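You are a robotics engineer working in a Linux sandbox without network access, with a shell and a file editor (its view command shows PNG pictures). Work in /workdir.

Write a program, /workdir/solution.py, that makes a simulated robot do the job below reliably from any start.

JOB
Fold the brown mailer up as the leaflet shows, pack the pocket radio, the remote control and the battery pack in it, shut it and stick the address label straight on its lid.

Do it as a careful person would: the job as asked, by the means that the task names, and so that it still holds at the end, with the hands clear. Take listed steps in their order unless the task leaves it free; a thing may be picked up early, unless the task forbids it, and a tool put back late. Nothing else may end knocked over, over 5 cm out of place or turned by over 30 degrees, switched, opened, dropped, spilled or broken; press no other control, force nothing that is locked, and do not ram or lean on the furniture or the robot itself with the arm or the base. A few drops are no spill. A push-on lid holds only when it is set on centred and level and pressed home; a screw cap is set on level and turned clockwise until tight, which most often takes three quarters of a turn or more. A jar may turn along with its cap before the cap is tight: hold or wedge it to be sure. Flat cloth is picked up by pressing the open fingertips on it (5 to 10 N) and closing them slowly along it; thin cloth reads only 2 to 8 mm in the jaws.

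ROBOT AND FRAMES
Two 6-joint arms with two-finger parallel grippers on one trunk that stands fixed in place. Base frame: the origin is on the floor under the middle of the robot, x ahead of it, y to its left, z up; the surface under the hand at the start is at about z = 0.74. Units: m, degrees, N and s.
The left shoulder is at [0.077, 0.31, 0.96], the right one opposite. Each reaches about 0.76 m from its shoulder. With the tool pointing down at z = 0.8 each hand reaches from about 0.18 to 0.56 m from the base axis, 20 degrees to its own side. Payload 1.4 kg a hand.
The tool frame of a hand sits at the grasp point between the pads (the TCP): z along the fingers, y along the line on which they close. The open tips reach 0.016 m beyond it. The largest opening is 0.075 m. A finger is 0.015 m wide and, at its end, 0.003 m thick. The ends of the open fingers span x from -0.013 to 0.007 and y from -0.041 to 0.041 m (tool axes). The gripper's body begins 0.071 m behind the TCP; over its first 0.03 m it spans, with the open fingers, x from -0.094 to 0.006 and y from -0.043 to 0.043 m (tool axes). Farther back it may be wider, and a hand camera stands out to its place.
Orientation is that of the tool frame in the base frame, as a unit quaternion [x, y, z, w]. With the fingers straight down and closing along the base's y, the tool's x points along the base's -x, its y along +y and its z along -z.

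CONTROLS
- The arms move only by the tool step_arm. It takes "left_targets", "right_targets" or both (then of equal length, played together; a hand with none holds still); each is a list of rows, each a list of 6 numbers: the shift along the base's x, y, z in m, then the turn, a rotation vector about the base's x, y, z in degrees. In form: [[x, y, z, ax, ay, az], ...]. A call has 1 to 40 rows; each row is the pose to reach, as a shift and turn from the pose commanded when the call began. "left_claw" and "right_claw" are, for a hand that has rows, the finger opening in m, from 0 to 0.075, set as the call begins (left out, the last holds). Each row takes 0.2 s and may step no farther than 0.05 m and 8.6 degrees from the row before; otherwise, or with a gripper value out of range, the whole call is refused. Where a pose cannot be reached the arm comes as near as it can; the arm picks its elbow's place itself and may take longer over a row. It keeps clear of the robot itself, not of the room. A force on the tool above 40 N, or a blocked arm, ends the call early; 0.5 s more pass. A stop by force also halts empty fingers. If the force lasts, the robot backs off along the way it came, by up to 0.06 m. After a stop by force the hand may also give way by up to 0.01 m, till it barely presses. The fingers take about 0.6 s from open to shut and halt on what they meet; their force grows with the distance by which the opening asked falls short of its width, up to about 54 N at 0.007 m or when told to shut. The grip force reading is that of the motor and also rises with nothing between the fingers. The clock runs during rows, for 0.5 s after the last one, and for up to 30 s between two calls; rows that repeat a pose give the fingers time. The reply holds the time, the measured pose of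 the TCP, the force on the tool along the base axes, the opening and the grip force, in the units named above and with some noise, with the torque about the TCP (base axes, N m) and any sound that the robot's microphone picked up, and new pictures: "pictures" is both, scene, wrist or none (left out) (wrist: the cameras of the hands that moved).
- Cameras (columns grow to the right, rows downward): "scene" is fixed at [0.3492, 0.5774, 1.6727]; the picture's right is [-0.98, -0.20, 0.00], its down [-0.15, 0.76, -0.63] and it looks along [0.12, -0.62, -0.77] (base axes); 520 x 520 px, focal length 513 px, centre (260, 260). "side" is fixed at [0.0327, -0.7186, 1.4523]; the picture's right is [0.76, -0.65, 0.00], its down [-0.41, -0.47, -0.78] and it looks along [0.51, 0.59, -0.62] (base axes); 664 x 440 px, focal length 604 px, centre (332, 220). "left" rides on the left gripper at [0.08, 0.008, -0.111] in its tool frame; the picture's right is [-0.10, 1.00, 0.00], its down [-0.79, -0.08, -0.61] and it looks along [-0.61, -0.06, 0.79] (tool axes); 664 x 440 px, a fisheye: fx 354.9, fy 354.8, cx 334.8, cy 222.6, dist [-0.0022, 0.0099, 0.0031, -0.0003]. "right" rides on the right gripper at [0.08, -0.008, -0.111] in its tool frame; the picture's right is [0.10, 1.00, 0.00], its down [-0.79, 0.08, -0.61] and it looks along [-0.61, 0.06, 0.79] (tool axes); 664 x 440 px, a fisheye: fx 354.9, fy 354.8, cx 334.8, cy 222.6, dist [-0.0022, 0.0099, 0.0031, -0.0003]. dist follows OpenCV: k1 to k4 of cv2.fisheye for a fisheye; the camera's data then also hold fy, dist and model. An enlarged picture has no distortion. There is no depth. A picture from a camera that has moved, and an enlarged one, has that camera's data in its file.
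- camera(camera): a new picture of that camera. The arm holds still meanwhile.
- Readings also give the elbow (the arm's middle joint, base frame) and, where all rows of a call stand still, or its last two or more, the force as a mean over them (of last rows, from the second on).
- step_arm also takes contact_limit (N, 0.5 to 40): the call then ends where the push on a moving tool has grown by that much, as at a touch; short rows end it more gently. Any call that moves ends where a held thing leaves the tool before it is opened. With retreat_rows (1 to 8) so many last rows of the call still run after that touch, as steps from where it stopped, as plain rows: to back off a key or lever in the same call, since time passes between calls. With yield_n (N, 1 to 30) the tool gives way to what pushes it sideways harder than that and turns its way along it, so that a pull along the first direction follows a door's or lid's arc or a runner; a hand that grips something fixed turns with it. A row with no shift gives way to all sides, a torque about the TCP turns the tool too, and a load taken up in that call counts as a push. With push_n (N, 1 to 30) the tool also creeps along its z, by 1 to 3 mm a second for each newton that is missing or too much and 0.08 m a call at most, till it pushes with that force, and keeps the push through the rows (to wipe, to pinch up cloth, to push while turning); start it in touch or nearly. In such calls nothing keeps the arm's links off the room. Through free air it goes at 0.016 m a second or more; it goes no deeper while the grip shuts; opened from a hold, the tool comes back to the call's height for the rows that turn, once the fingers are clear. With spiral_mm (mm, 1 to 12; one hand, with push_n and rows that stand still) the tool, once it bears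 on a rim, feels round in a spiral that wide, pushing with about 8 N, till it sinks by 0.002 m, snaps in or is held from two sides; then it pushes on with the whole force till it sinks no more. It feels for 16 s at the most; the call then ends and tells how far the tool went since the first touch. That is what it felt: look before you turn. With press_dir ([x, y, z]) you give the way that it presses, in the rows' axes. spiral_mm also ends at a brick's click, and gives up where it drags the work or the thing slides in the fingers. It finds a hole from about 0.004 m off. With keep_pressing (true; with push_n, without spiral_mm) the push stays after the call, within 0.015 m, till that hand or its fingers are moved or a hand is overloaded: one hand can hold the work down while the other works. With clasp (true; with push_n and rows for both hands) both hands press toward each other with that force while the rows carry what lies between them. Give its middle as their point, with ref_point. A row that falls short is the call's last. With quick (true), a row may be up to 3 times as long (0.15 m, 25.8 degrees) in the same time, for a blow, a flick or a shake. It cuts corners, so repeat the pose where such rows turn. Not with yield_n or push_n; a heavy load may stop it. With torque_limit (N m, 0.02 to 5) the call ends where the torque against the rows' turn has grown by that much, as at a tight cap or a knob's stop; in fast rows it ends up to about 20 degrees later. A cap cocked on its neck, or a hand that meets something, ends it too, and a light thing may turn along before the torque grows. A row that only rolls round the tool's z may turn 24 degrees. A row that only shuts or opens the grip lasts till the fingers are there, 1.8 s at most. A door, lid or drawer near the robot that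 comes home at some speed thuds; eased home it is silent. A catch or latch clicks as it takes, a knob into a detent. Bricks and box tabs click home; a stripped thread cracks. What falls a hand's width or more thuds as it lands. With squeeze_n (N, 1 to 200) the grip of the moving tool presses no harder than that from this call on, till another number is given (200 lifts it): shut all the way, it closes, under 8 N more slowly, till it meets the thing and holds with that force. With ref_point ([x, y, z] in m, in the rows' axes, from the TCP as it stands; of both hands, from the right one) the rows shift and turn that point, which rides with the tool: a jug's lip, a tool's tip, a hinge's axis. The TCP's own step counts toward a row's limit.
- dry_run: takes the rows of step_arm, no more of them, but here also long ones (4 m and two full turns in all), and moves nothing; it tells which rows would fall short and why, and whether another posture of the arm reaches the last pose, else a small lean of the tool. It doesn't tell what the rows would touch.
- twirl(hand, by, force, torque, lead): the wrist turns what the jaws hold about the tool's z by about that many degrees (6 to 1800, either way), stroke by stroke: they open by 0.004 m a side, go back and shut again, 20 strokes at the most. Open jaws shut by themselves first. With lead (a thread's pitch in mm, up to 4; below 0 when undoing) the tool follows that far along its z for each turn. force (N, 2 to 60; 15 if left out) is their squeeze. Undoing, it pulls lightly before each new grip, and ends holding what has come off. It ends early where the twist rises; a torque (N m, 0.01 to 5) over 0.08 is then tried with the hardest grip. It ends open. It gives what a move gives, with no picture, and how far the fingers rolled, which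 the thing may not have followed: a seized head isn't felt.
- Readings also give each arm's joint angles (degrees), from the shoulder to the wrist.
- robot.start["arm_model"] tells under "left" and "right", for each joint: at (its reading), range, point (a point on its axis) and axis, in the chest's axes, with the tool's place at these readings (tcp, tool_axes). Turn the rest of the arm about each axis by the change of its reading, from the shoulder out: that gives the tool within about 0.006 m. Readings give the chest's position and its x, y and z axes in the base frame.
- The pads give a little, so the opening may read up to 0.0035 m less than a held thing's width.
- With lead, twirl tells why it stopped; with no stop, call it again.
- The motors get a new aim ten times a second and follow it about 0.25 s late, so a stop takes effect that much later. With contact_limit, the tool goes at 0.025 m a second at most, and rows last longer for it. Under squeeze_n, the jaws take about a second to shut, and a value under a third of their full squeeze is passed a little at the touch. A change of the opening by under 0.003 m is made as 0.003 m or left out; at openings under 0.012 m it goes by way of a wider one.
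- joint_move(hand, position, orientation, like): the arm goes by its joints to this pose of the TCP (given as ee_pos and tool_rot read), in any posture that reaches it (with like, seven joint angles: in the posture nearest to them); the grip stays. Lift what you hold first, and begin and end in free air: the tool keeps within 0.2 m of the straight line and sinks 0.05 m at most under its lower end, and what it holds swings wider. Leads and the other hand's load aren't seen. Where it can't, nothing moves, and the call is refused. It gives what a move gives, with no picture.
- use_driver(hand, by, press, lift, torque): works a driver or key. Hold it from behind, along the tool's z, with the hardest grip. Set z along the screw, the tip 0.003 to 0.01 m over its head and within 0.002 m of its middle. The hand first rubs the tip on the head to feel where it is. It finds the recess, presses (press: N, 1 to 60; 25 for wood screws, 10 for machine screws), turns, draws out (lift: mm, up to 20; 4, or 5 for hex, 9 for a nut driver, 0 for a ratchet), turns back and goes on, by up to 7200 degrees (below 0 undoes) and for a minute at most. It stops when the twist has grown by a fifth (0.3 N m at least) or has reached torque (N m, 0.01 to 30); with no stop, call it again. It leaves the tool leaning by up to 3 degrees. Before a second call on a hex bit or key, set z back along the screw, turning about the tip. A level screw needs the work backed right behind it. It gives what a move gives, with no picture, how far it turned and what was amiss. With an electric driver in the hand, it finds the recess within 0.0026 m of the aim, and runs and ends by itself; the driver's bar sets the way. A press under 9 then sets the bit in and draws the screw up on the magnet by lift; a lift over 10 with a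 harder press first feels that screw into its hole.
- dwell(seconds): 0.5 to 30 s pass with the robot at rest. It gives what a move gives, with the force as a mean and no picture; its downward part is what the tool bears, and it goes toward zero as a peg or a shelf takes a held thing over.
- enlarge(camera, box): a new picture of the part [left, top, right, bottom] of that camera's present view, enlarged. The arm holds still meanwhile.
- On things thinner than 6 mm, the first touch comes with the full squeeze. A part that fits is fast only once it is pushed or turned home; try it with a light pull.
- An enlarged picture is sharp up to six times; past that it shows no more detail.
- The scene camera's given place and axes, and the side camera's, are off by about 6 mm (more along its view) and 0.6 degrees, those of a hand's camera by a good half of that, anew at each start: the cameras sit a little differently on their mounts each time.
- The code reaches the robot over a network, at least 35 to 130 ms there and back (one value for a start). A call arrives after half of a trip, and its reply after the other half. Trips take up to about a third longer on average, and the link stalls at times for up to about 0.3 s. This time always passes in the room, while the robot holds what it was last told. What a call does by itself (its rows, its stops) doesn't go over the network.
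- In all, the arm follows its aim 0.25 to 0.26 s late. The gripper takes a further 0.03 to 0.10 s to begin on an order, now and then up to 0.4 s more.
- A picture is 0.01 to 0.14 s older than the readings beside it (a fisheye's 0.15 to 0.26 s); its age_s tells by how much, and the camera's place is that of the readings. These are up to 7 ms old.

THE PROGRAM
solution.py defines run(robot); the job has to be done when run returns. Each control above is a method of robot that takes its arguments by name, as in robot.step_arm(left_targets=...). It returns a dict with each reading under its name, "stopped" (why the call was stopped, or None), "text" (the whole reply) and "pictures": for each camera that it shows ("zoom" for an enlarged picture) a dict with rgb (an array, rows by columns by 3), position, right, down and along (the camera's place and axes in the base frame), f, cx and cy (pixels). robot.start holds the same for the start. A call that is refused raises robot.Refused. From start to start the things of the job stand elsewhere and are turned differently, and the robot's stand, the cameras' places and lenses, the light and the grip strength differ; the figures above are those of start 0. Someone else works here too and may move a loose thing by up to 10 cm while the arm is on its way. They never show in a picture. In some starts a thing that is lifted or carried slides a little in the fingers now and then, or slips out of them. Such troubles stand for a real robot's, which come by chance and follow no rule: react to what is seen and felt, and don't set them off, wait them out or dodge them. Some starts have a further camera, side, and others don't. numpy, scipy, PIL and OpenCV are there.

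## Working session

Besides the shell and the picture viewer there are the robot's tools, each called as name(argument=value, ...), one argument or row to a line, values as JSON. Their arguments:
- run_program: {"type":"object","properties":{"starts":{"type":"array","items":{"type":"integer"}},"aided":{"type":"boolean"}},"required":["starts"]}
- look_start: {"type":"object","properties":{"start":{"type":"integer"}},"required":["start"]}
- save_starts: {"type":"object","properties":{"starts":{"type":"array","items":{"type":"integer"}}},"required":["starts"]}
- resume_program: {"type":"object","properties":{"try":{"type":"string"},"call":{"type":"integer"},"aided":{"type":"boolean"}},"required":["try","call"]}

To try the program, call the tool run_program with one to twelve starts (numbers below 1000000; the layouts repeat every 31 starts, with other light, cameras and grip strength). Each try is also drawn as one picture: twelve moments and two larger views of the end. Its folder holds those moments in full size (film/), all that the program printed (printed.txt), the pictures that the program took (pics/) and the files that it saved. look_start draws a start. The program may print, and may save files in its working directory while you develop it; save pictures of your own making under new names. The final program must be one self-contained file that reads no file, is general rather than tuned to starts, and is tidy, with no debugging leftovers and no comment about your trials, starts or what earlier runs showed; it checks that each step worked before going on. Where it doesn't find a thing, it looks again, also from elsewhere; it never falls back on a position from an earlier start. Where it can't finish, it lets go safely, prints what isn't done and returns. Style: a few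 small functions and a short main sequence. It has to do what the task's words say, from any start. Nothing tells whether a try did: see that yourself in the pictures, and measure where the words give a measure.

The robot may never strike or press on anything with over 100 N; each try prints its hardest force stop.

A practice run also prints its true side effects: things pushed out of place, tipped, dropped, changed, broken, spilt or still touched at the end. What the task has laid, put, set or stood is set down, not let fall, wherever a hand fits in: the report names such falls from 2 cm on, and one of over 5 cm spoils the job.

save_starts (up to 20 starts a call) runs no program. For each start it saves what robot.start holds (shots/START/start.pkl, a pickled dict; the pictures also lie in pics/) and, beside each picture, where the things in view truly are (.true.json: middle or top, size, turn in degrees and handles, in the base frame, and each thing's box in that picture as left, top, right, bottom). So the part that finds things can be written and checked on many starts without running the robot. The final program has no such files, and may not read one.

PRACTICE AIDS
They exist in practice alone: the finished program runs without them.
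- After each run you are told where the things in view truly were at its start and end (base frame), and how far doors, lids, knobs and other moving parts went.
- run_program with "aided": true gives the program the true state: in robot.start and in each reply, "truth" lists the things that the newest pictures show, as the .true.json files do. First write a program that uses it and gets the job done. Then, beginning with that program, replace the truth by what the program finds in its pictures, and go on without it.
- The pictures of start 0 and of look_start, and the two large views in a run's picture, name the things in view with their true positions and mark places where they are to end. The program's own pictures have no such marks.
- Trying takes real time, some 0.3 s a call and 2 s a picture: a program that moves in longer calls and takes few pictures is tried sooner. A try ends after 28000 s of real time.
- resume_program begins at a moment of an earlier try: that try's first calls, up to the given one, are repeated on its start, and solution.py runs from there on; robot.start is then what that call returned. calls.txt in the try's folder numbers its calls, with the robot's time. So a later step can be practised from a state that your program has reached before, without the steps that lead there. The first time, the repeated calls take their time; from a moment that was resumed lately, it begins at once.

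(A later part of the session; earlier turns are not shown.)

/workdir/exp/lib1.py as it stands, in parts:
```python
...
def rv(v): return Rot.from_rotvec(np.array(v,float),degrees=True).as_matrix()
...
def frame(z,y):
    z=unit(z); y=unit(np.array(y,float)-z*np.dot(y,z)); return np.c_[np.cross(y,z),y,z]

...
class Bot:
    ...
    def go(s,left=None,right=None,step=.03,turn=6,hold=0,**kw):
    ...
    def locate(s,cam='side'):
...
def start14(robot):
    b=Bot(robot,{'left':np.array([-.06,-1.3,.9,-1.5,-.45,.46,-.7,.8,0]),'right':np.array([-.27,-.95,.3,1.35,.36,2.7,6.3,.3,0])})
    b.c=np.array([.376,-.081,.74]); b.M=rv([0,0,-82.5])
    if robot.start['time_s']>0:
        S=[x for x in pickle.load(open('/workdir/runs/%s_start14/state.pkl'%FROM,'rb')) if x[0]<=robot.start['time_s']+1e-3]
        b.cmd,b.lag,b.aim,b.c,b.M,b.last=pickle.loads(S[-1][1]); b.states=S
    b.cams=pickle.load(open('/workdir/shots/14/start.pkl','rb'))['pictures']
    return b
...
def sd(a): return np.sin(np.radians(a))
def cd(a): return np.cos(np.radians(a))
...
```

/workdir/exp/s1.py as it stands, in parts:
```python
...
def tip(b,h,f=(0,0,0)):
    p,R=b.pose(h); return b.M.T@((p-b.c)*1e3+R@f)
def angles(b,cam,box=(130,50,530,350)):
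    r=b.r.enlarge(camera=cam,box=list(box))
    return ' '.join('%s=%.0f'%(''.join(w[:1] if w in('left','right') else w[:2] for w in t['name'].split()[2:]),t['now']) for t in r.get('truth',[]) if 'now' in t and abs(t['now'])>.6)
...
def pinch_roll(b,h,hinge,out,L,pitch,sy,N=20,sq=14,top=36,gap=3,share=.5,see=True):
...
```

```bash
cd /workdir
cat >> exp/s1.py <<'E'
def rise(b,h,hinge,out,L,pitch,sy,th,end=84,u=6,sq=25,N=4):
    """wall rests at th: outer pad on its edge, close while following the arc"""
    W=b.W; out=np.array([*out,0.]); ax=np.cross(out,[0,0,1]); up=np.array([0,0,1.]); c=np.array([*hinge,1.3])
    R=rv(-ax*u)@frame((0,0,-1),out*sy)@rv([0,pitch,0]); back=rv(-ax*u)@up; inw=rv(-ax*u)@-out
    low=2+6*abs(sd(pitch)); ov=L*sd(th)+1.3-low
    w=lambda t:max(3,ov/np.tan(np.radians(t+u))+3)
    P=lambda t,g,w_:W(c+L*(out*cd(t)+up*sd(t))-back*ov+inw*(w_/2-g),z=R[:,2],y=R[:,1],F=(0,0,-N*(t>th)))
    w0=min(75,w(th)+12); p,Q,F=P(th,5,w0)
    b.go(**{h:[(p+[0,0,.06],Q,F),(p+[0,0,.015],Q,F)],h+'_claw':w0/1e3}); b.go(**{h:[(p,Q,F)]},step=.005); print('rise',round(ov),round(w0),np.round(tip(b,h,(0,sy*w0/2,0))),angles(b,h))
    r=b.go(**{h:[P(th,0,w(th))],h+'_claw':0},squeeze_n=sq,hold=3); print('  ',r[h+'_opening'],np.round(tip(b,h)),angles(b,h))
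    for T in np.array_split(np.arange(th+4,end+1,4),4):
        r=b.go(**{h:[P(t,0,w(t)) for t in T]},step=.006); print('  ',T[-1],r[h+'_opening'],np.round(tip(b,h)),np.round(b.M.T@r[h+'_ft_force']),angles(b,h))
    return R
def overbend(b,h,hinge,out,pitch,sy,th,top,r=18,u=10,N=6):
    W=b.W; out=np.array([*out,0.]); ax=np.cross(out,[0,0,1]); up=np.array([0,0,1.]); c=np.array([*hinge,1.3])
    def P(t,r=r,F=0,T=0,d=0): R=rv(ax*(t-90))@frame((0,0,-1),out*sy)@rv([0,pitch,0]); return W(c+r*(out*cd(t)+up*sd(t))+out*d,z=R[:,2],y=R[:,1],F=(0,0,-F),T=ax*T)
    t0=90-u; d=67.5*sd(t0-th)/2
    b.go(**{h:[P(t0,75,d=d),P(t0,d=d)],h+'_claw':.07},step=.015)
    r_=b.go(**{h:[P(t0,d=d/2),P(t0),P(t0,F=N)],h+'_claw':0},squeeze_n=60,hold=3); print('over',r_[h+'_opening'],np.round(tip(b,h)),angles(b,h))
    r_=b.go(**{h:[P(t,F=N,T=.3) for t in np.linspace(t0,top,12)]}); print('  ',r_[h+'_opening'],np.round(tip(b,h)),angles(b,h))
    b.go(**{h:[P(t) for t in np.linspace(top,top-36,7)]}); b.go(**{h:[P(top-36)],h+'_claw':.04},hold=2); b.go(**{h:[P(top-36,90)]},step=.015); print('  rest',angles(b,h))
E
cat > exp/e5.py <<'E'
FROM='026'
def run(robot):
    b=start14(robot); W=b.W; b.locate(); h='right'
    rise(b,h,(50,-54),(0,-1),67.5,-10,1,15)
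    p,R,F=b.aim[h]; b.go(right=[(p,R,F*0)],right_claw=.075,hold=2); b.go(right=[(p+[0,0,.04],R,F*0)]); print('  rest',angles(b,h)); b.locate()
    overbend(b,h,(50,-54),(0,-1),-20,1,48,126); b.locate()
    pinch_roll(b,h,(110,54),(0,1),66,-3,1,20,14,top=40,gap=5); b.locate(); print('  rest',angles(b,h))
E
./mk e5
```

```text
  File "/workdir/solution.py", line 43, in go
    if not (np.all(q>LIM[:,0]+1) and np.all(q<LIM[:,1]-1)): raise RuntimeError(f'reach {h} {np.round(s.M.T@(w[0]-s.c)*1e3)} {q}')
                                                            ^^^^^^^^^^^^^^^^^^^^^^^^^^^^^^^^^^^^^^^^^^^^^^^^^^^^^^^^^^^^^^^^^^^^^
RuntimeError: reach right [ 64. -21.  81.] [  23.5603   20.1004  114.0912   47.5849   70.4698 -119.9696]
```

```bash
cd /workdir && ls && ls runs | tail -5 && cat exp/e5.py
```

```text
O.pkl
cal.py
cal2.py
dry.py
exp
geo.py
mk
mont.py
pics
rect.py
runs
shots
solution.py
start0
summ.py
t.py
top.py
v
024_start14
025_start14
026_start14
027_start14
028_start14
FROM='026'
def run(robot):
    b=start14(robot); W=b.W; b.locate(); h='right'
    rise(b,h,(50,-54),(0,-1),67.5,-10,1,15)
    p,R,F=b.aim[h]; b.go(right=[(p,R,F*0)],right_claw=.075,hold=2); b.go(right=[(p+[0,0,.04],R,F*0)]); print('  rest',angles(b,h)); b.locate()
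    overbend(b,h,(50,-54),(0,-1),-20,1,48,126); b.locate()
    pinch_roll(b,h,(110,54),(0,1),66,-3,1,20,14,top=40,gap=5); b.locate(); print('  rest',angles(b,h))
```

```bash
cd /workdir && cat exp/lib1.py && cat exp/s1.py && cat mk dry.py
```

```text
import numpy as np, cv2, pickle, time
from scipy.spatial.transform import Rotation as Rot, Slerp
np.set_printoptions(precision=4,suppress=True,linewidth=160)
HANDS=('left','right')
def rv(v): return Rot.from_rotvec(np.array(v,float),degrees=True).as_matrix()
def unit(v): v=np.array(v,float); return v/np.linalg.norm(v)
DOWN=np.diag([-1.,1,-1])
def frame(z,y):
    z=unit(z); y=unit(np.array(y,float)-z*np.dot(y,z)); return np.c_[np.cross(y,z),y,z]

LAG=np.array([.25,.65,.45,.4,.35,.3]); SAG=np.array([0,.9,0,2.6,0,0])
def torques(q):
    s=lambda a:np.sin(np.radians(a)); pit=q[1]+q[2]+q[3]
    t4=s(pit)*(.07+.1*s(q[4])); t3=t4+s(q[1]+q[2]-13.76)*.45
    return np.array([0,t3+s(q[1])*.75,t3,t4,0,0])
KP=np.array([80,80,80,20,12,10.])
TIP=np.array([0,0,.016])
class Bot:
    def __init__(s,robot,cal):
        s.r=robot; s.last=dict(robot.start); s.cal=cal; s.log=[]; s.n=0; s.states=[]
        s.cmd={h:s.read(h) for h in HANDS}; s.lag={h:np.zeros(6) for h in HANDS}
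        s.aim={h:(*s.pose(h),np.zeros(6)) for h in HANDS}
    def read(s,h): return np.array(s.last[h+'_ee_pos']),Rot.from_quat(s.last[h+'_tool_rot']).as_matrix()
    def pose(s,h):
        q=ik(h,*s.read(h)); p,R=fk(h,q+s.cal[h][:6]+SAG*torques(q)); return p+R@TIP+s.cal[h][6:9]/1e3,R
    def joints(s,h,p,R):
        q=ik(h,p-R@TIP-s.cal[h][6:9]/1e3,R)-s.cal[h][:6]; return q-SAG*torques(q)
    def rows(s,h,way,step,turn):
        p,R,F=s.aim[h]; out=[]
        for q,Q,G in way:
            w=Rot.from_matrix(Q@R.T).as_rotvec(degrees=True)
            n=int(max(1,np.ceil(max(np.linalg.norm(q-p)/step,np.linalg.norm(w)/turn,np.linalg.norm(G-F)/4)-1e-6)))
            out+=[(p+(q-p)*k/n,rv(w*k/n)@R,F+(G-F)*k/n) for k in range(1,n+1)]
            p,R,F=q,Q,G
        return out
    def go(s,left=None,right=None,step=.03,turn=6,hold=0,**kw):
        P={h:s.rows(h,w,step,turn) for h,w in (('left',left),('right',right)) if w is not None}
        n=max(len(v) for v in P.values())+hold; C={}
        for h in P:
            P[h]+= [P[h][-1]]*(n-len(P[h])); C[h]=[]; q0=s.joints(h,*s.aim[h][:2])
            for w in P[h]:
                q=s.joints(h,*w[:2])
                if not (np.all(q>LIM[:,0]+1) and np.all(q<LIM[:,1]-1)): raise RuntimeError(f'reach {h} {np.round(s.M.T@(w[0]-s.c)*1e3)} {q}')
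                s.lag[h]=np.clip(s.lag[h]+3*(q-q0),-LAG,LAG); q0=q
                dq=np.degrees(jac(h,q).T@np.r_[w[2][:3],w[2][3:]+np.cross(w[1]@TIP,w[2][:3])]/KP) if w[2].any() else 0
                C[h].append(fk(h,q+s.lag[h]+dq))
        for a in range(0,n,40):
            k=dict(kw)
            if a+40<n: k.pop('pictures',None)
            for h in P:
                p,R=s.cmd[h]
                k[h+'_targets']=[[*map(float,q-p),*map(float,Rot.from_matrix(Q@R.T).as_rotvec(degrees=True))] for q,Q in C[h][a:a+40]]
                s.cmd[h]=C[h][a:a+40][-1]; s.aim[h]=P[h][a:a+40][-1]
            r=s.r.step_arm(**k); s.last.update(r); s.n+=1; s.log.append((dict(s.cmd),{k:v for k,v in r.items() if k!='pictures'}))
            s.states.append((r['time_s'],pickle.dumps((s.cmd,s.lag,s.aim,s.c,s.M,{k:v for k,v in s.last.items() if k!='pictures'})))); pickle.dump(s.states,open('state.pkl','wb'))
            for k in r:
                if 'reach' in k or 'sound' in k or 'hear' in k or 'click' in k: print('  !',k,r[k])
            if r['stopped']:
                print('STOP',r['stopped'])
                for h in P: s.cmd[h]=s.read(h); s.aim[h]=(*s.pose(h),np.zeros(6))
                break
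        return r
    def show(s,h,tag=''):
        p,R=s.pose(h); c,C,_=s.aim[h]
        print(tag,h[0],'tip',np.round(s.M.T@(p-s.c)*1e3,1),'err',np.round(s.M.T@(p-c)*1e3,1),'F',np.round(s.M.T@s.last[h+'_ft_force'],0),'op',s.last[h+'_opening'])
    def P(s,x,y,z): return s.c+s.M@[x,y,z]/1e3
    def W(s,pos,z=(0,0,-1),y=(-1,0,0),f=(0,0,0),F=(0,0,0),T=(0,0,0)): R=s.M@frame(z,y); return s.P(*pos)-R@f/1e3,R,np.r_[s.M@F,s.M@T+np.cross(R@f/1e3,s.M@F)]
    def look(s,tag='',cam='side',at=(0,30,30),half=.16):
        r=zoom(s,cam,s.P(*at),half); o=''
        for t in r.get('truth',[]):
            if 'now' in t: o+=' %s=%.0f'%(''.join(w[:1] if w in('left','right') else w[:2] for w in t['name'].split()[2:]),t['now']) if abs(t['now'])>.6 else ''
            elif t['name']=='brown mailer': o+=' M%s/%.0f/%.0f'%(np.round(s.M.T@(t['centre']-s.c)*1e3).astype(int),t['yaw'],t['tilt'])
        print(tag,'>',o); return r
    def locate(s,cam='side'):
        A=[];B=[]
        K={'':(0,0),'front wall':(0,-54),'back wall':(0,54),'right outer wall':(98.3,0),'left outer wall':(-98.3,0)}
        for c in ('side','scene'):
            for t in zoom(s,c,s.P(0,0,0),.16).get('truth',[]):
                n=t['name'][13:]
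                if t['name'].startswith('brown mailer') and n in K: A.append(K[n]); B.append((t.get('pivot') or t['centre'])[:2])
        if len(set(A))<2: print('locate failed'); return
        A=np.array(A)@[1,1j]/1e3; B=np.array(B)@[1,1j]; a=np.angle(((B-B.mean())*np.conj(A-A.mean())).sum()); c=B.mean()-np.exp(1j*a)*A.mean()
        s.c=np.array([c.real,c.imag,.74]); s.M=rv([0,0,np.degrees(a)])
def start14(robot):
    b=Bot(robot,{'left':np.array([-.06,-1.3,.9,-1.5,-.45,.46,-.7,.8,0]),'right':np.array([-.27,-.95,.3,1.35,.36,2.7,6.3,.3,0])})
    b.c=np.array([.376,-.081,.74]); b.M=rv([0,0,-82.5])
    if robot.start['time_s']>0:
        S=[x for x in pickle.load(open('/workdir/runs/%s_start14/state.pkl'%FROM,'rb')) if x[0]<=robot.start['time_s']+1e-3]
        b.cmd,b.lag,b.aim,b.c,b.M,b.last=pickle.loads(S[-1][1]); b.states=S
    b.cams=pickle.load(open('/workdir/shots/14/start.pkl','rb'))['pictures']
    return b
def project(cam,P):
    d=np.asarray(P,float)-cam['position']; x,y,z=d@cam['right'],d@cam['down'],d@cam['along']
    if 'dist' in cam:
        r=np.hypot(x,y)+1e-12; t=np.arctan2(r,z); k=cam['dist']; t=t*(1+k[0]*t**2+k[1]*t**4+k[2]*t**6+k[3]*t**8)
        return np.stack([cam['f']*t*x/r+cam['cx'],cam['fy']*t*y/r+cam['cy']],-1)
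    return np.stack([cam['f']*x/z+cam['cx'],cam['f']*y/z+cam['cy']],-1)
def zoom(b,name,P,half):
    cam=b.cams[name]; u=project(cam,P); H,W=cam['rgb'].shape[:2]
    w=half*cam['f']/np.dot(np.array(P)-cam['position'],cam['along']); hw=w*W/H
    box=[int(max(0,u[0]-hw)),int(max(0,u[1]-w)),int(min(W,u[0]+hw)),int(min(H,u[1]+w))]
    return b.r.enlarge(camera=name,box=box)
LIM=np.array([[-148,173],[-88,118],[2,175],[-88,88],[2,178],[-118,118.]])
def ik(h,p,R):
    """joint angles (6) for a tool pose; nan where out of reach"""
    sg=1 if h=='right' else -1
    W=np.array(p)+R@[-.0444,0,-.1662]-[.06,-sg*.3,.96]
    az=np.arctan2(W[1],W[0]); e=np.array([np.cos(az),np.sin(az),0]); n=np.array([-e[1],e[0],0]); z=R[:,2]
    pitch=np.arctan2(z@e,z[2])%(2*np.pi); d=np.array([np.sin(pitch),np.cos(pitch)])
    a,c=np.array([W@e-.02,W[2]])-.0739*d
    L=np.hypot(a,c); k=(L*L-.264**2-.2522**2)/(2*.264*.2522)
    if abs(k)>1: return np.full(6,np.nan)
    el=np.arccos(k); q2=np.arctan2(a,c)-np.arctan2(.2522*np.sin(el),.264+.2522*k)
    q2,q3=np.degrees(q2),np.degrees(el)+13.76
    a5=-np.cos(pitch)*e+np.sin(pitch)*np.array([0,0,1.]); y0=np.cross(a5,z)
    return np.array([sg*np.degrees(az),q2,q3,np.degrees(pitch)-q2-q3,90+-sg*np.degrees(np.arcsin(z@n)),sg*np.degrees(np.arctan2(-R[:,1]@np.cross(z,y0),R[:,1]@y0))*-1])
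def margin(h,p,R):
    q=ik(h,p,R)
    return -99 if np.isnan(q[0]) else min(np.min(q-LIM[:,0]),np.min(LIM[:,1]-q),q[2]-20)
def fk(h,q):
    sg=1 if h=='right' else -1
    R=rv([0,0,sg*q[0]]); p=np.array([.06,-sg*.3,.96])+R@[.02,0,0]
    for a,L in ((q[1],.264),(q[2]-13.76,.2522),(q[3]+13.76,.0739)):
        R=R@rv([0,a,0]); p=p+R[:,2]*L
    R=R@rv([sg*(q[4]-90),0,0])@rv([0,0,sg*q[5]])
    return p+R@[.0444,0,.1662],R

def sd(a): return np.sin(np.radians(a))
def cd(a): return np.cos(np.radians(a))
def jac(h,q):
    p,R=fk(h,q); J=np.zeros((6,6))
    for j in range(6):
        a,A=fk(h,q+np.eye(6)[j]*.01); J[:3,j]=(a-p)/np.radians(.01); J[3:,j]=Rot.from_matrix(A@R.T).as_rotvec()/np.radians(.01)
    return J

def tilt(a,toward):
    """tool axis leaning a degrees from straight down toward a bearing in the box frame (0: +X, 90: +Y)"""
    return (sd(a)*cd(toward),sd(a)*sd(toward),-cd(a))
def drag(b,c,yaw):
    W=b.W; HL=dict(z=tilt(20,50)); HR=dict(z=tilt(20,130))
    b.go(left=[W((-120,0,120),**HL)],right=[W((120,0,120),**HR)],left_claw=0,right_claw=0)
    b.go(left=[W((-120,0,15),**HL)],right=[W((120,0,15),**HR)])
    b.go(left=[W((-120,0,2),**HL),W((-120,0,2),F=(0,0,-6),**HL)],right=[W((120,0,2),**HR),W((120,0,2),F=(0,0,-6),**HR)],step=.005)
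    b.c=np.array([*c,.74]); b.M=rv([0,0,yaw])
    b.go(left=[W((-120,0,2),F=(0,0,-6),**HL)],right=[W((120,0,2),F=(0,0,-6),**HR)],step=.006,hold=1); b.show('left'); b.show('right')
    b.go(left=[W((-120,0,2),**HL),W((-120,0,100),**HL)],right=[W((120,0,2),**HR),W((120,0,100),**HR)])
    b.locate()
def press(b,h,pos,N=20,**H):
    x,y,z=pos
    b.go(**{h:[b.W((x,y,110),**H),b.W((x,y,z+12),**H)],h+'_claw':0})
    b.go(**{h:[b.W(pos,**H),b.W(pos,F=(0,0,-N),**H)]},step=.005)
def ori(roll,pitch,y):
    """box-frame axes: start straight down with closing axis y, pitch about y's line, then lean along it"""
    R=frame((0,0,-1),y); R=R@rv([roll,0,0])@rv([0,pitch,0]); return dict(z=R[:,2],y=R[:,1])
def peek(b,h,tag='',box=(230,150,430,300),f=(0,0,0)):
    r=b.r.enlarge(camera=h,box=list(box)); o=''
    for t in r.get('truth',[]):
        if 'now' in t and abs(t['now'])>.6: o+=' %s=%.0f'%(''.join(w[:1] if w in('left','right') else w[:2] for w in t['name'].split()[2:]),t['now'])
    p,R=b.pose(h); print(tag,'tip',np.round(b.M.T@((p-b.c)*1e3+R@f),1),'rot',np.round(Rot.from_matrix(b.M.T@R@b.aim[h][1].T@b.M).as_rotvec(degrees=True),1),'F',np.round(b.M.T@b.last[h+'_ft_force']),o)

def tip(b,h,f=(0,0,0)):
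    p,R=b.pose(h); return b.M.T@((p-b.c)*1e3+R@f)
def angles(b,cam,box=(130,50,530,350)):
    r=b.r.enlarge(camera=cam,box=list(box))
    return ' '.join('%s=%.0f'%(''.join(w[:1] if w in('left','right') else w[:2] for w in t['name'].split()[2:]),t['now']) for t in r.get('truth',[]) if 'now' in t and abs(t['now'])>.6)
def hold(b,h,xy,N=12,**H):
    x,y=xy
    b.go(**{h:[b.W((x,y,110),**H),b.W((x,y,18),**H)],h+'_claw':0})
    b.go(**{h:[b.W((x,y,1),**H)]},step=.005); z=tip(b,h)[2]
    b.go(**{h:[b.W((x,y,z),F=(0,0,-N),**H)]}); print('hold',np.round(tip(b,h),1),np.round(b.M.T@b.last[h+'_ft_force']))
def pinch_roll(b,h,hinge,out,L,pitch,sy,N=20,sq=14,top=36,gap=3,share=.5,see=True):
    W=b.W; out=np.array([*out,0.]); ax=np.cross(out,[0,0,1]); f=np.array([0,-sy*37.5,0])
    def H(t,f=f): R=rv(ax*t)@frame((0,0,-1),out*sy)@rv([0,pitch,0]); return dict(z=R[:,2],y=R[:,1],f=f)
    p=np.array([*hinge,0.])+out*(L+gap-75); up=np.array([0,0,1.]); T=-ax*N*share*.075
    b.go(**{h:[W(p+up*50,**H(-2)),W(p+up*16,**H(-2))],h+'_claw':.075})
    b.go(**{h:[W(p+up*2,**H(-2))]},step=.005); z=tip(b,h,f)[2]; p=p+up*z
    b.go(**{h:[W(p,F=(0,0,-N),T=T,**H(-2))]}); o=[round(tip(b,h,f)[2],1),round(tip(b,h,-f)[2],1)]
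    r=b.go(**{h:[W(p,F=(0,0,-N),T=T,**H(-2,f*.95))]*2,h+'_claw':(L-14)/1e3},squeeze_n=sq,hold=3); op=r[h+'_opening']*1e3; g=f*op/75; o+=[op]
    p=tip(b,h,g); t0=-2
    for t in sorted({10,top}):
        r=b.go(**{h:[W(p,F=(0,0,-N),T=ax*0,**H(t0,g))]*(t0<0)+[W(p,F=(0,0,-N),T=ax*.2,**H(u,g)) for u in np.linspace(t0,t,int(abs(t-t0)/2)+1)]},step=.004); t0=t
        ok=r[h+'_opening']*1e3>L-10; o+=[t,r[h+'_opening']*1e3,angles(b,h,(180,120,480,330)) if see else '']
        if not ok: break
    b.go(**{h:[W(p,**H(t,g))],h+'_claw':.075},hold=2)
    b.go(**{h:[W(p+up*25+out*10,**H(t,g)),W(p+up*60+out*10,**H(t/3,g))]}); print((pitch,N,sq,share),*o); return ok
def regrip(b,h,hinge,out,pitch,sy,th,top,N=18,sq=12):
    """wall rests at th; inner finger on the base, roll again"""
    W=b.W; out=np.array([*out,0.]); ax=np.cross(out,[0,0,1]); f=np.array([0,-sy*37.5,0]); up=np.array([0,0,1.])
    def H(t,f=f): R=rv(ax*t)@frame((0,0,-1),out*sy)@rv([0,pitch,0]); return dict(z=R[:,2],y=R[:,1],f=f)
    p=np.array([*hinge,0.])-out*(75-67.5*cd(th)-7)
    b.go(**{h:[W(p+up*70,**H(2)),W(p+up*16,**H(2))],h+'_claw':.075})
    b.go(**{h:[W(p+up*2,**H(2))]},step=.005); p=p+up*tip(b,h,f)[2]
    b.go(**{h:[W(p,F=(0,0,-N),**H(2))]})
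    r=b.go(**{h:[W(p,F=(0,0,-N),**H(2,f*.9))]*2,h+'_claw':.05},squeeze_n=sq,hold=3); op=r[h+'_opening']*1e3; g=f*op/75; print('regrip',op,angles(b,h))
    p=tip(b,h,g)
    r=b.go(**{h:[W(p,F=(0,0,-N),T=ax*.25,**H(u,g)) for u in np.linspace(2,top,int(top/3)+1)]},step=.006); print('  ',r[h+'_opening'],angles(b,h))
    b.go(**{h:[W(p,**H(top,g))],h+'_claw':.075},hold=2)
    b.go(**{h:[W(p+up*30+out*5,**H(top/2,g)),W(p+up*70,**H(0,g))]}); print('  rest',angles(b,h))
def rise(b,h,hinge,out,L,pitch,sy,th,end=84,u=6,sq=25,N=4):
    """wall rests at th: outer pad on its edge, close while following the arc"""
    W=b.W; out=np.array([*out,0.]); ax=np.cross(out,[0,0,1]); up=np.array([0,0,1.]); c=np.array([*hinge,1.3])
    R=rv(-ax*u)@frame((0,0,-1),out*sy)@rv([0,pitch,0]); back=rv(-ax*u)@up; inw=rv(-ax*u)@-out
    low=2+6*abs(sd(pitch)); ov=L*sd(th)+1.3-low
    w=lambda t:max(3,ov/np.tan(np.radians(t+u))+3)
    P=lambda t,g,w_:W(c+L*(out*cd(t)+up*sd(t))-back*ov+inw*(w_/2-g),z=R[:,2],y=R[:,1],F=(0,0,-N*(t>th)))
    w0=min(75,w(th)+12); p,Q,F=P(th,5,w0)
    b.go(**{h:[(p+[0,0,.06],Q,F),(p+[0,0,.015],Q,F)],h+'_claw':w0/1e3}); b.go(**{h:[(p,Q,F)]},step=.005); print('rise',round(ov),round(w0),np.round(tip(b,h,(0,sy*w0/2,0))),angles(b,h))
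    r=b.go(**{h:[P(th,0,w(th))],h+'_claw':0},squeeze_n=sq,hold=3); print('  ',r[h+'_opening'],np.round(tip(b,h)),angles(b,h))
    for T in np.array_split(np.arange(th+4,end+1,4),4):
        r=b.go(**{h:[P(t,0,w(t)) for t in T]},step=.006); print('  ',T[-1],r[h+'_opening'],np.round(tip(b,h)),np.round(b.M.T@r[h+'_ft_force']),angles(b,h))
    return R
def overbend(b,h,hinge,out,pitch,sy,th,top,r=18,u=10,N=6):
    W=b.W; out=np.array([*out,0.]); ax=np.cross(out,[0,0,1]); up=np.array([0,0,1.]); c=np.array([*hinge,1.3])
    def P(t,r=r,F=0,T=0,d=0): R=rv(ax*(t-90))@frame((0,0,-1),out*sy)@rv([0,pitch,0]); return W(c+r*(out*cd(t)+up*sd(t))+out*d,z=R[:,2],y=R[:,1],F=(0,0,-F),T=ax*T)
    t0=90-u; d=67.5*sd(t0-th)/2
    b.go(**{h:[P(t0,75,d=d),P(t0,d=d)],h+'_claw':.07},step=.015)
    r_=b.go(**{h:[P(t0,d=d/2),P(t0),P(t0,F=N)],h+'_claw':0},squeeze_n=60,hold=3); print('over',r_[h+'_opening'],np.round(tip(b,h)),angles(b,h))
    r_=b.go(**{h:[P(t,F=N,T=.3) for t in np.linspace(t0,top,12)]}); print('  ',r_[h+'_opening'],np.round(tip(b,h)),angles(b,h))
    b.go(**{h:[P(t) for t in np.linspace(top,top-36,7)]}); b.go(**{h:[P(top-36)],h+'_claw':.04},hold=2); b.go(**{h:[P(top-36,90)]},step=.015); print('  rest',angles(b,h))
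#!/bin/bash
cd /workdir; cat exp/lib1.py exp/s1.py exp/$1.py > solution.py; python3 dry.py ${2:-14} 2>&1 | tail -4 | cut -c1-250
"""offline dry run of solution.py with an ideal arm (reach / row-size check)"""
import sys,pickle,runpy,io,contextlib,numpy as np,os
from scipy.spatial.transform import Rotation as Rot
class R:
    Refused=RuntimeError
    def __init__(s,n):
        s.start=pickle.load(open(f'/workdir/shots/{n}/start.pkl','rb')); s.st={k:v for k,v in s.start.items() if k!='pictures'}; s.n=0
    def step_arm(s,**k):
        s.n+=1
        for h in('left','right'):
            if h+'_targets' in k:
                T=np.array([[0]*6]+k[h+'_targets']); d=np.linalg.norm(np.diff(T[:,:3],axis=0),axis=1).max()
                r=Rot.from_rotvec(T[:,3:],degrees=True); a=np.degrees((r[1:]*r[:-1].inv()).magnitude()).max()
                assert d<=.05 and a<=8.6,(d,a)
                s.st[h+'_ee_pos']=np.array(s.st[h+'_ee_pos'])+T[-1,:3]; s.st[h+'_tool_rot']=(r[-1]*Rot.from_quat(s.st[h+'_tool_rot'])).as_quat()
        return dict(s.st,pictures=s.start['pictures'])
    def __getattr__(s,n):
        def f(**k): s.n+=1; return dict(s.st,pictures=dict(s.start['pictures'],zoom=s.start['pictures']['side']))
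        return f
os.makedirs('/tmp/dry',exist_ok=True); os.chdir('/tmp/dry')
r=R(sys.argv[1] if len(sys.argv)>1 else 14)
with contextlib.redirect_stdout(io.StringIO()): runpy.run_path('/workdir/solution.py')['run'](r)
print('dry ok',r.n,'calls')
```

```bash
cd /workdir && sed -i 's/(110,54),(0,1),66,-3,1,20,14/(110,54),(0,1),66,-3,-1,20,14/' exp/e5.py && ./mk e5
```

```text
dry ok 44 calls
```

View /workdir/start0/pics/000_scene.png

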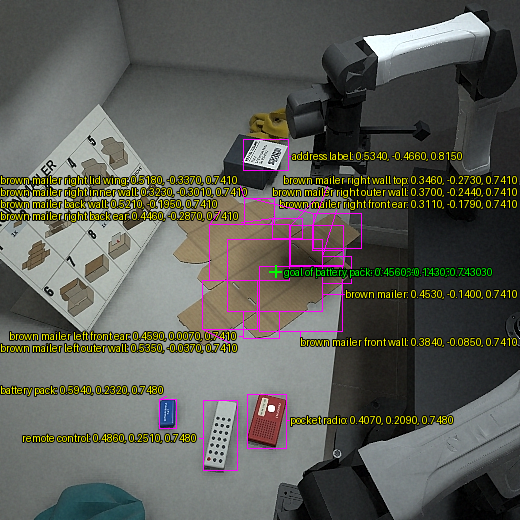

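resume_program(
  try="runs/026_start14",
  call=18,
  aided=true,
)

```text
start 14: the program ran to its end; ended at 74 s after 42 calls; force stops 0; side effects: none; picture: runs/029_start14/film.png
truly, at the start (base frame, m): brown mailer middle [0.376, -0.081, 0.741], turned -82.0 degrees; pocket radio middle [0.334, 0.216, 0.748], turned -82.0 degrees; brown mailer inside top [0.38, -0.08, 0.743], turned -82.0 degrees; remote control middle [0.462, 0.275, 0.748], turned -116.0 degrees; battery pack middle [0.545, 0.192, 0.748], turned -96.0 degrees; address label middle [0.449, -0.428, 0.815], turned -71.0 degrees; brown mailer front wall middle [0.289, -0.093, 0.741], turned to 0.0 degrees (shut 90.0, open 0.0); brown mailer right front ear middle [0.306, -0.21, 0.741], turned to -0.0 degrees (shut 90.0, open 0.0); brown mailer right outer wall middle [0.393, -0.212, 0.741], turned to -0.0 degrees (shut 90.0, open 0.0); brown mailer left front ear middle [0.274, 0.025, 0.741], turned to -0.0 degrees (shut 90.0, open 0.0); brown mailer right wall top middle [0.398, -0.249, 0.741], turned to 0.0 degrees (shut 90.0, open 0.0); brown mailer back wall middle [0.463, -0.069, 0.741], turned to -0.0 degrees (shut 90.0, open 0.0); brown mailer left outer wall middle [0.358, 0.05, 0.741], turned to -0.0 degrees (shut 90.0, open 0.0); brown mailer right back ear middle [0.477, -0.187, 0.741], turned to 0.0 degrees (shut 90.0, open 0.0); brown mailer right inner wall middle [0.403, -0.286, 0.741], turned to 0.0 degrees (shut 90.0, open 0.0); brown mailer left wall top middle [0.353, 0.087, 0.741], turned to 0.0 degrees (shut 90.0, open 0.0)
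truly, at the end (base frame, m): brown mailer middle [0.412, -0.075, 0.741], turned -80.0 degrees; pocket radio middle [0.334, 0.216, 0.748], turned -82.0 degrees; brown mailer inside top [0.416, -0.074, 0.743], turned -80.0 degrees; remote control middle [0.462, 0.275, 0.748], turned -116.0 degrees; battery pack middle [0.545, 0.192, 0.748], turned -96.0 degrees; address label middle [0.449, -0.428, 0.815], turned -71.0 degrees; brown mailer right back ear middle [0.517, -0.178, 0.742], turned to 0.7 degrees (shut 90.0, open 0.0); brown mailer right lid wing middle [0.602, -0.157, 0.742], turned to 1.2 degrees (shut 90.0, open 0.0); brown mailer right outer wall middle [0.434, -0.206, 0.741], turned to -0.0 degrees (shut 90.0, open 0.0); brown mailer right wall top middle [0.44, -0.242, 0.742], turned to 0.3 degrees (shut 90.0, open 0.0); brown mailer back wall middle [0.499, -0.06, 0.742], turned to 0.2 degrees (shut 90.0, open 0.0); brown mailer right inner wall middle [0.446, -0.279, 0.742], turned to -0.0 degrees (shut 90.0, open 0.0); brown mailer lid middle [0.584, -0.046, 0.742], turned to -0.4 degrees (shut 90.0, open 0.0); brown mailer right front ear middle [0.364, -0.204, 0.771], turned to 0.0 degrees (shut 90.0, open 0.0); brown mailer front wall middle [0.343, -0.086, 0.772], turned to 62.8 degrees (shut 90.0, open 0.0); brown mailer tuck flap middle [0.666, -0.032, 0.742], turned to 0.0 degrees (shut 90.0, open 0.0)
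truly, parts that move: brown mailer front wall turns from 90 (shut) to 0 (open) degrees: 0 at the start, 0 to 124.5 on the way, 62.8 at the end; brown mailer right front ear turns from 90 (shut) to 0 (open) degrees: -0 at the start, -0 to -0 on the way, 0 at the end; brown mailer right outer wall turns from 90 (shut) to 0 (open) degrees: -0 at the start, -0 to 0.4 on the way, -0 at the end; brown mailer left front ear turns from 90 (shut) to 0 (open) degrees: -0 at the start, -0 to -0 on the way, -0 at the end; brown mailer right wall top turns from 90 (shut) to 0 (open) degrees: 0 at the start, -0.1 to 0.3 on the way, 0.3 at the end; brown mailer back wall turns from 90 (shut) to 0 (open) degrees: -0 at the start, -0.2 to 0.5 on the way, 0.2 at the end; brown mailer left outer wall turns from 90 (shut) to 0 (open) degrees: -0 at the start, -0 to 0.1 on the way, 0 at the end; brown mailer right back ear turns from 90 (shut) to 0 (open) degrees: 0 at the start, 0 to 0.7 on the way, 0.7 at the end
rise 16 56 [  50. -124.    4.] frwa=14
   0.0412 [ 50. -94.   9.] frwa=16
   35 0.0227 [ 52. -97.  25.] [-1. -2.  2.] frwa=31
   51 0.0129 [ 51. -87.  40.] [ 0. -3.  3.] frwa=48
   67 0.009 [ 52. -78.  47.] [-0. -1.  5.] frwa=58
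   83 0.0062 [ 53. -64.  52.] [ 3. -5.  6.] frwa=68
  rest frwa=31
over 0.0022 [ 43. -32.  39.] frwa=73
   0.0022 [ 46. -37.  34.] frwa=124
  rest frwa=63
(-3, 20, 14, 0.5) 0.0 -3.6 68.3 10 52.6 rbaea=1 rliwi=1 frwa=63
  rest rbaea=1 rliwi=1 frwa=63
```

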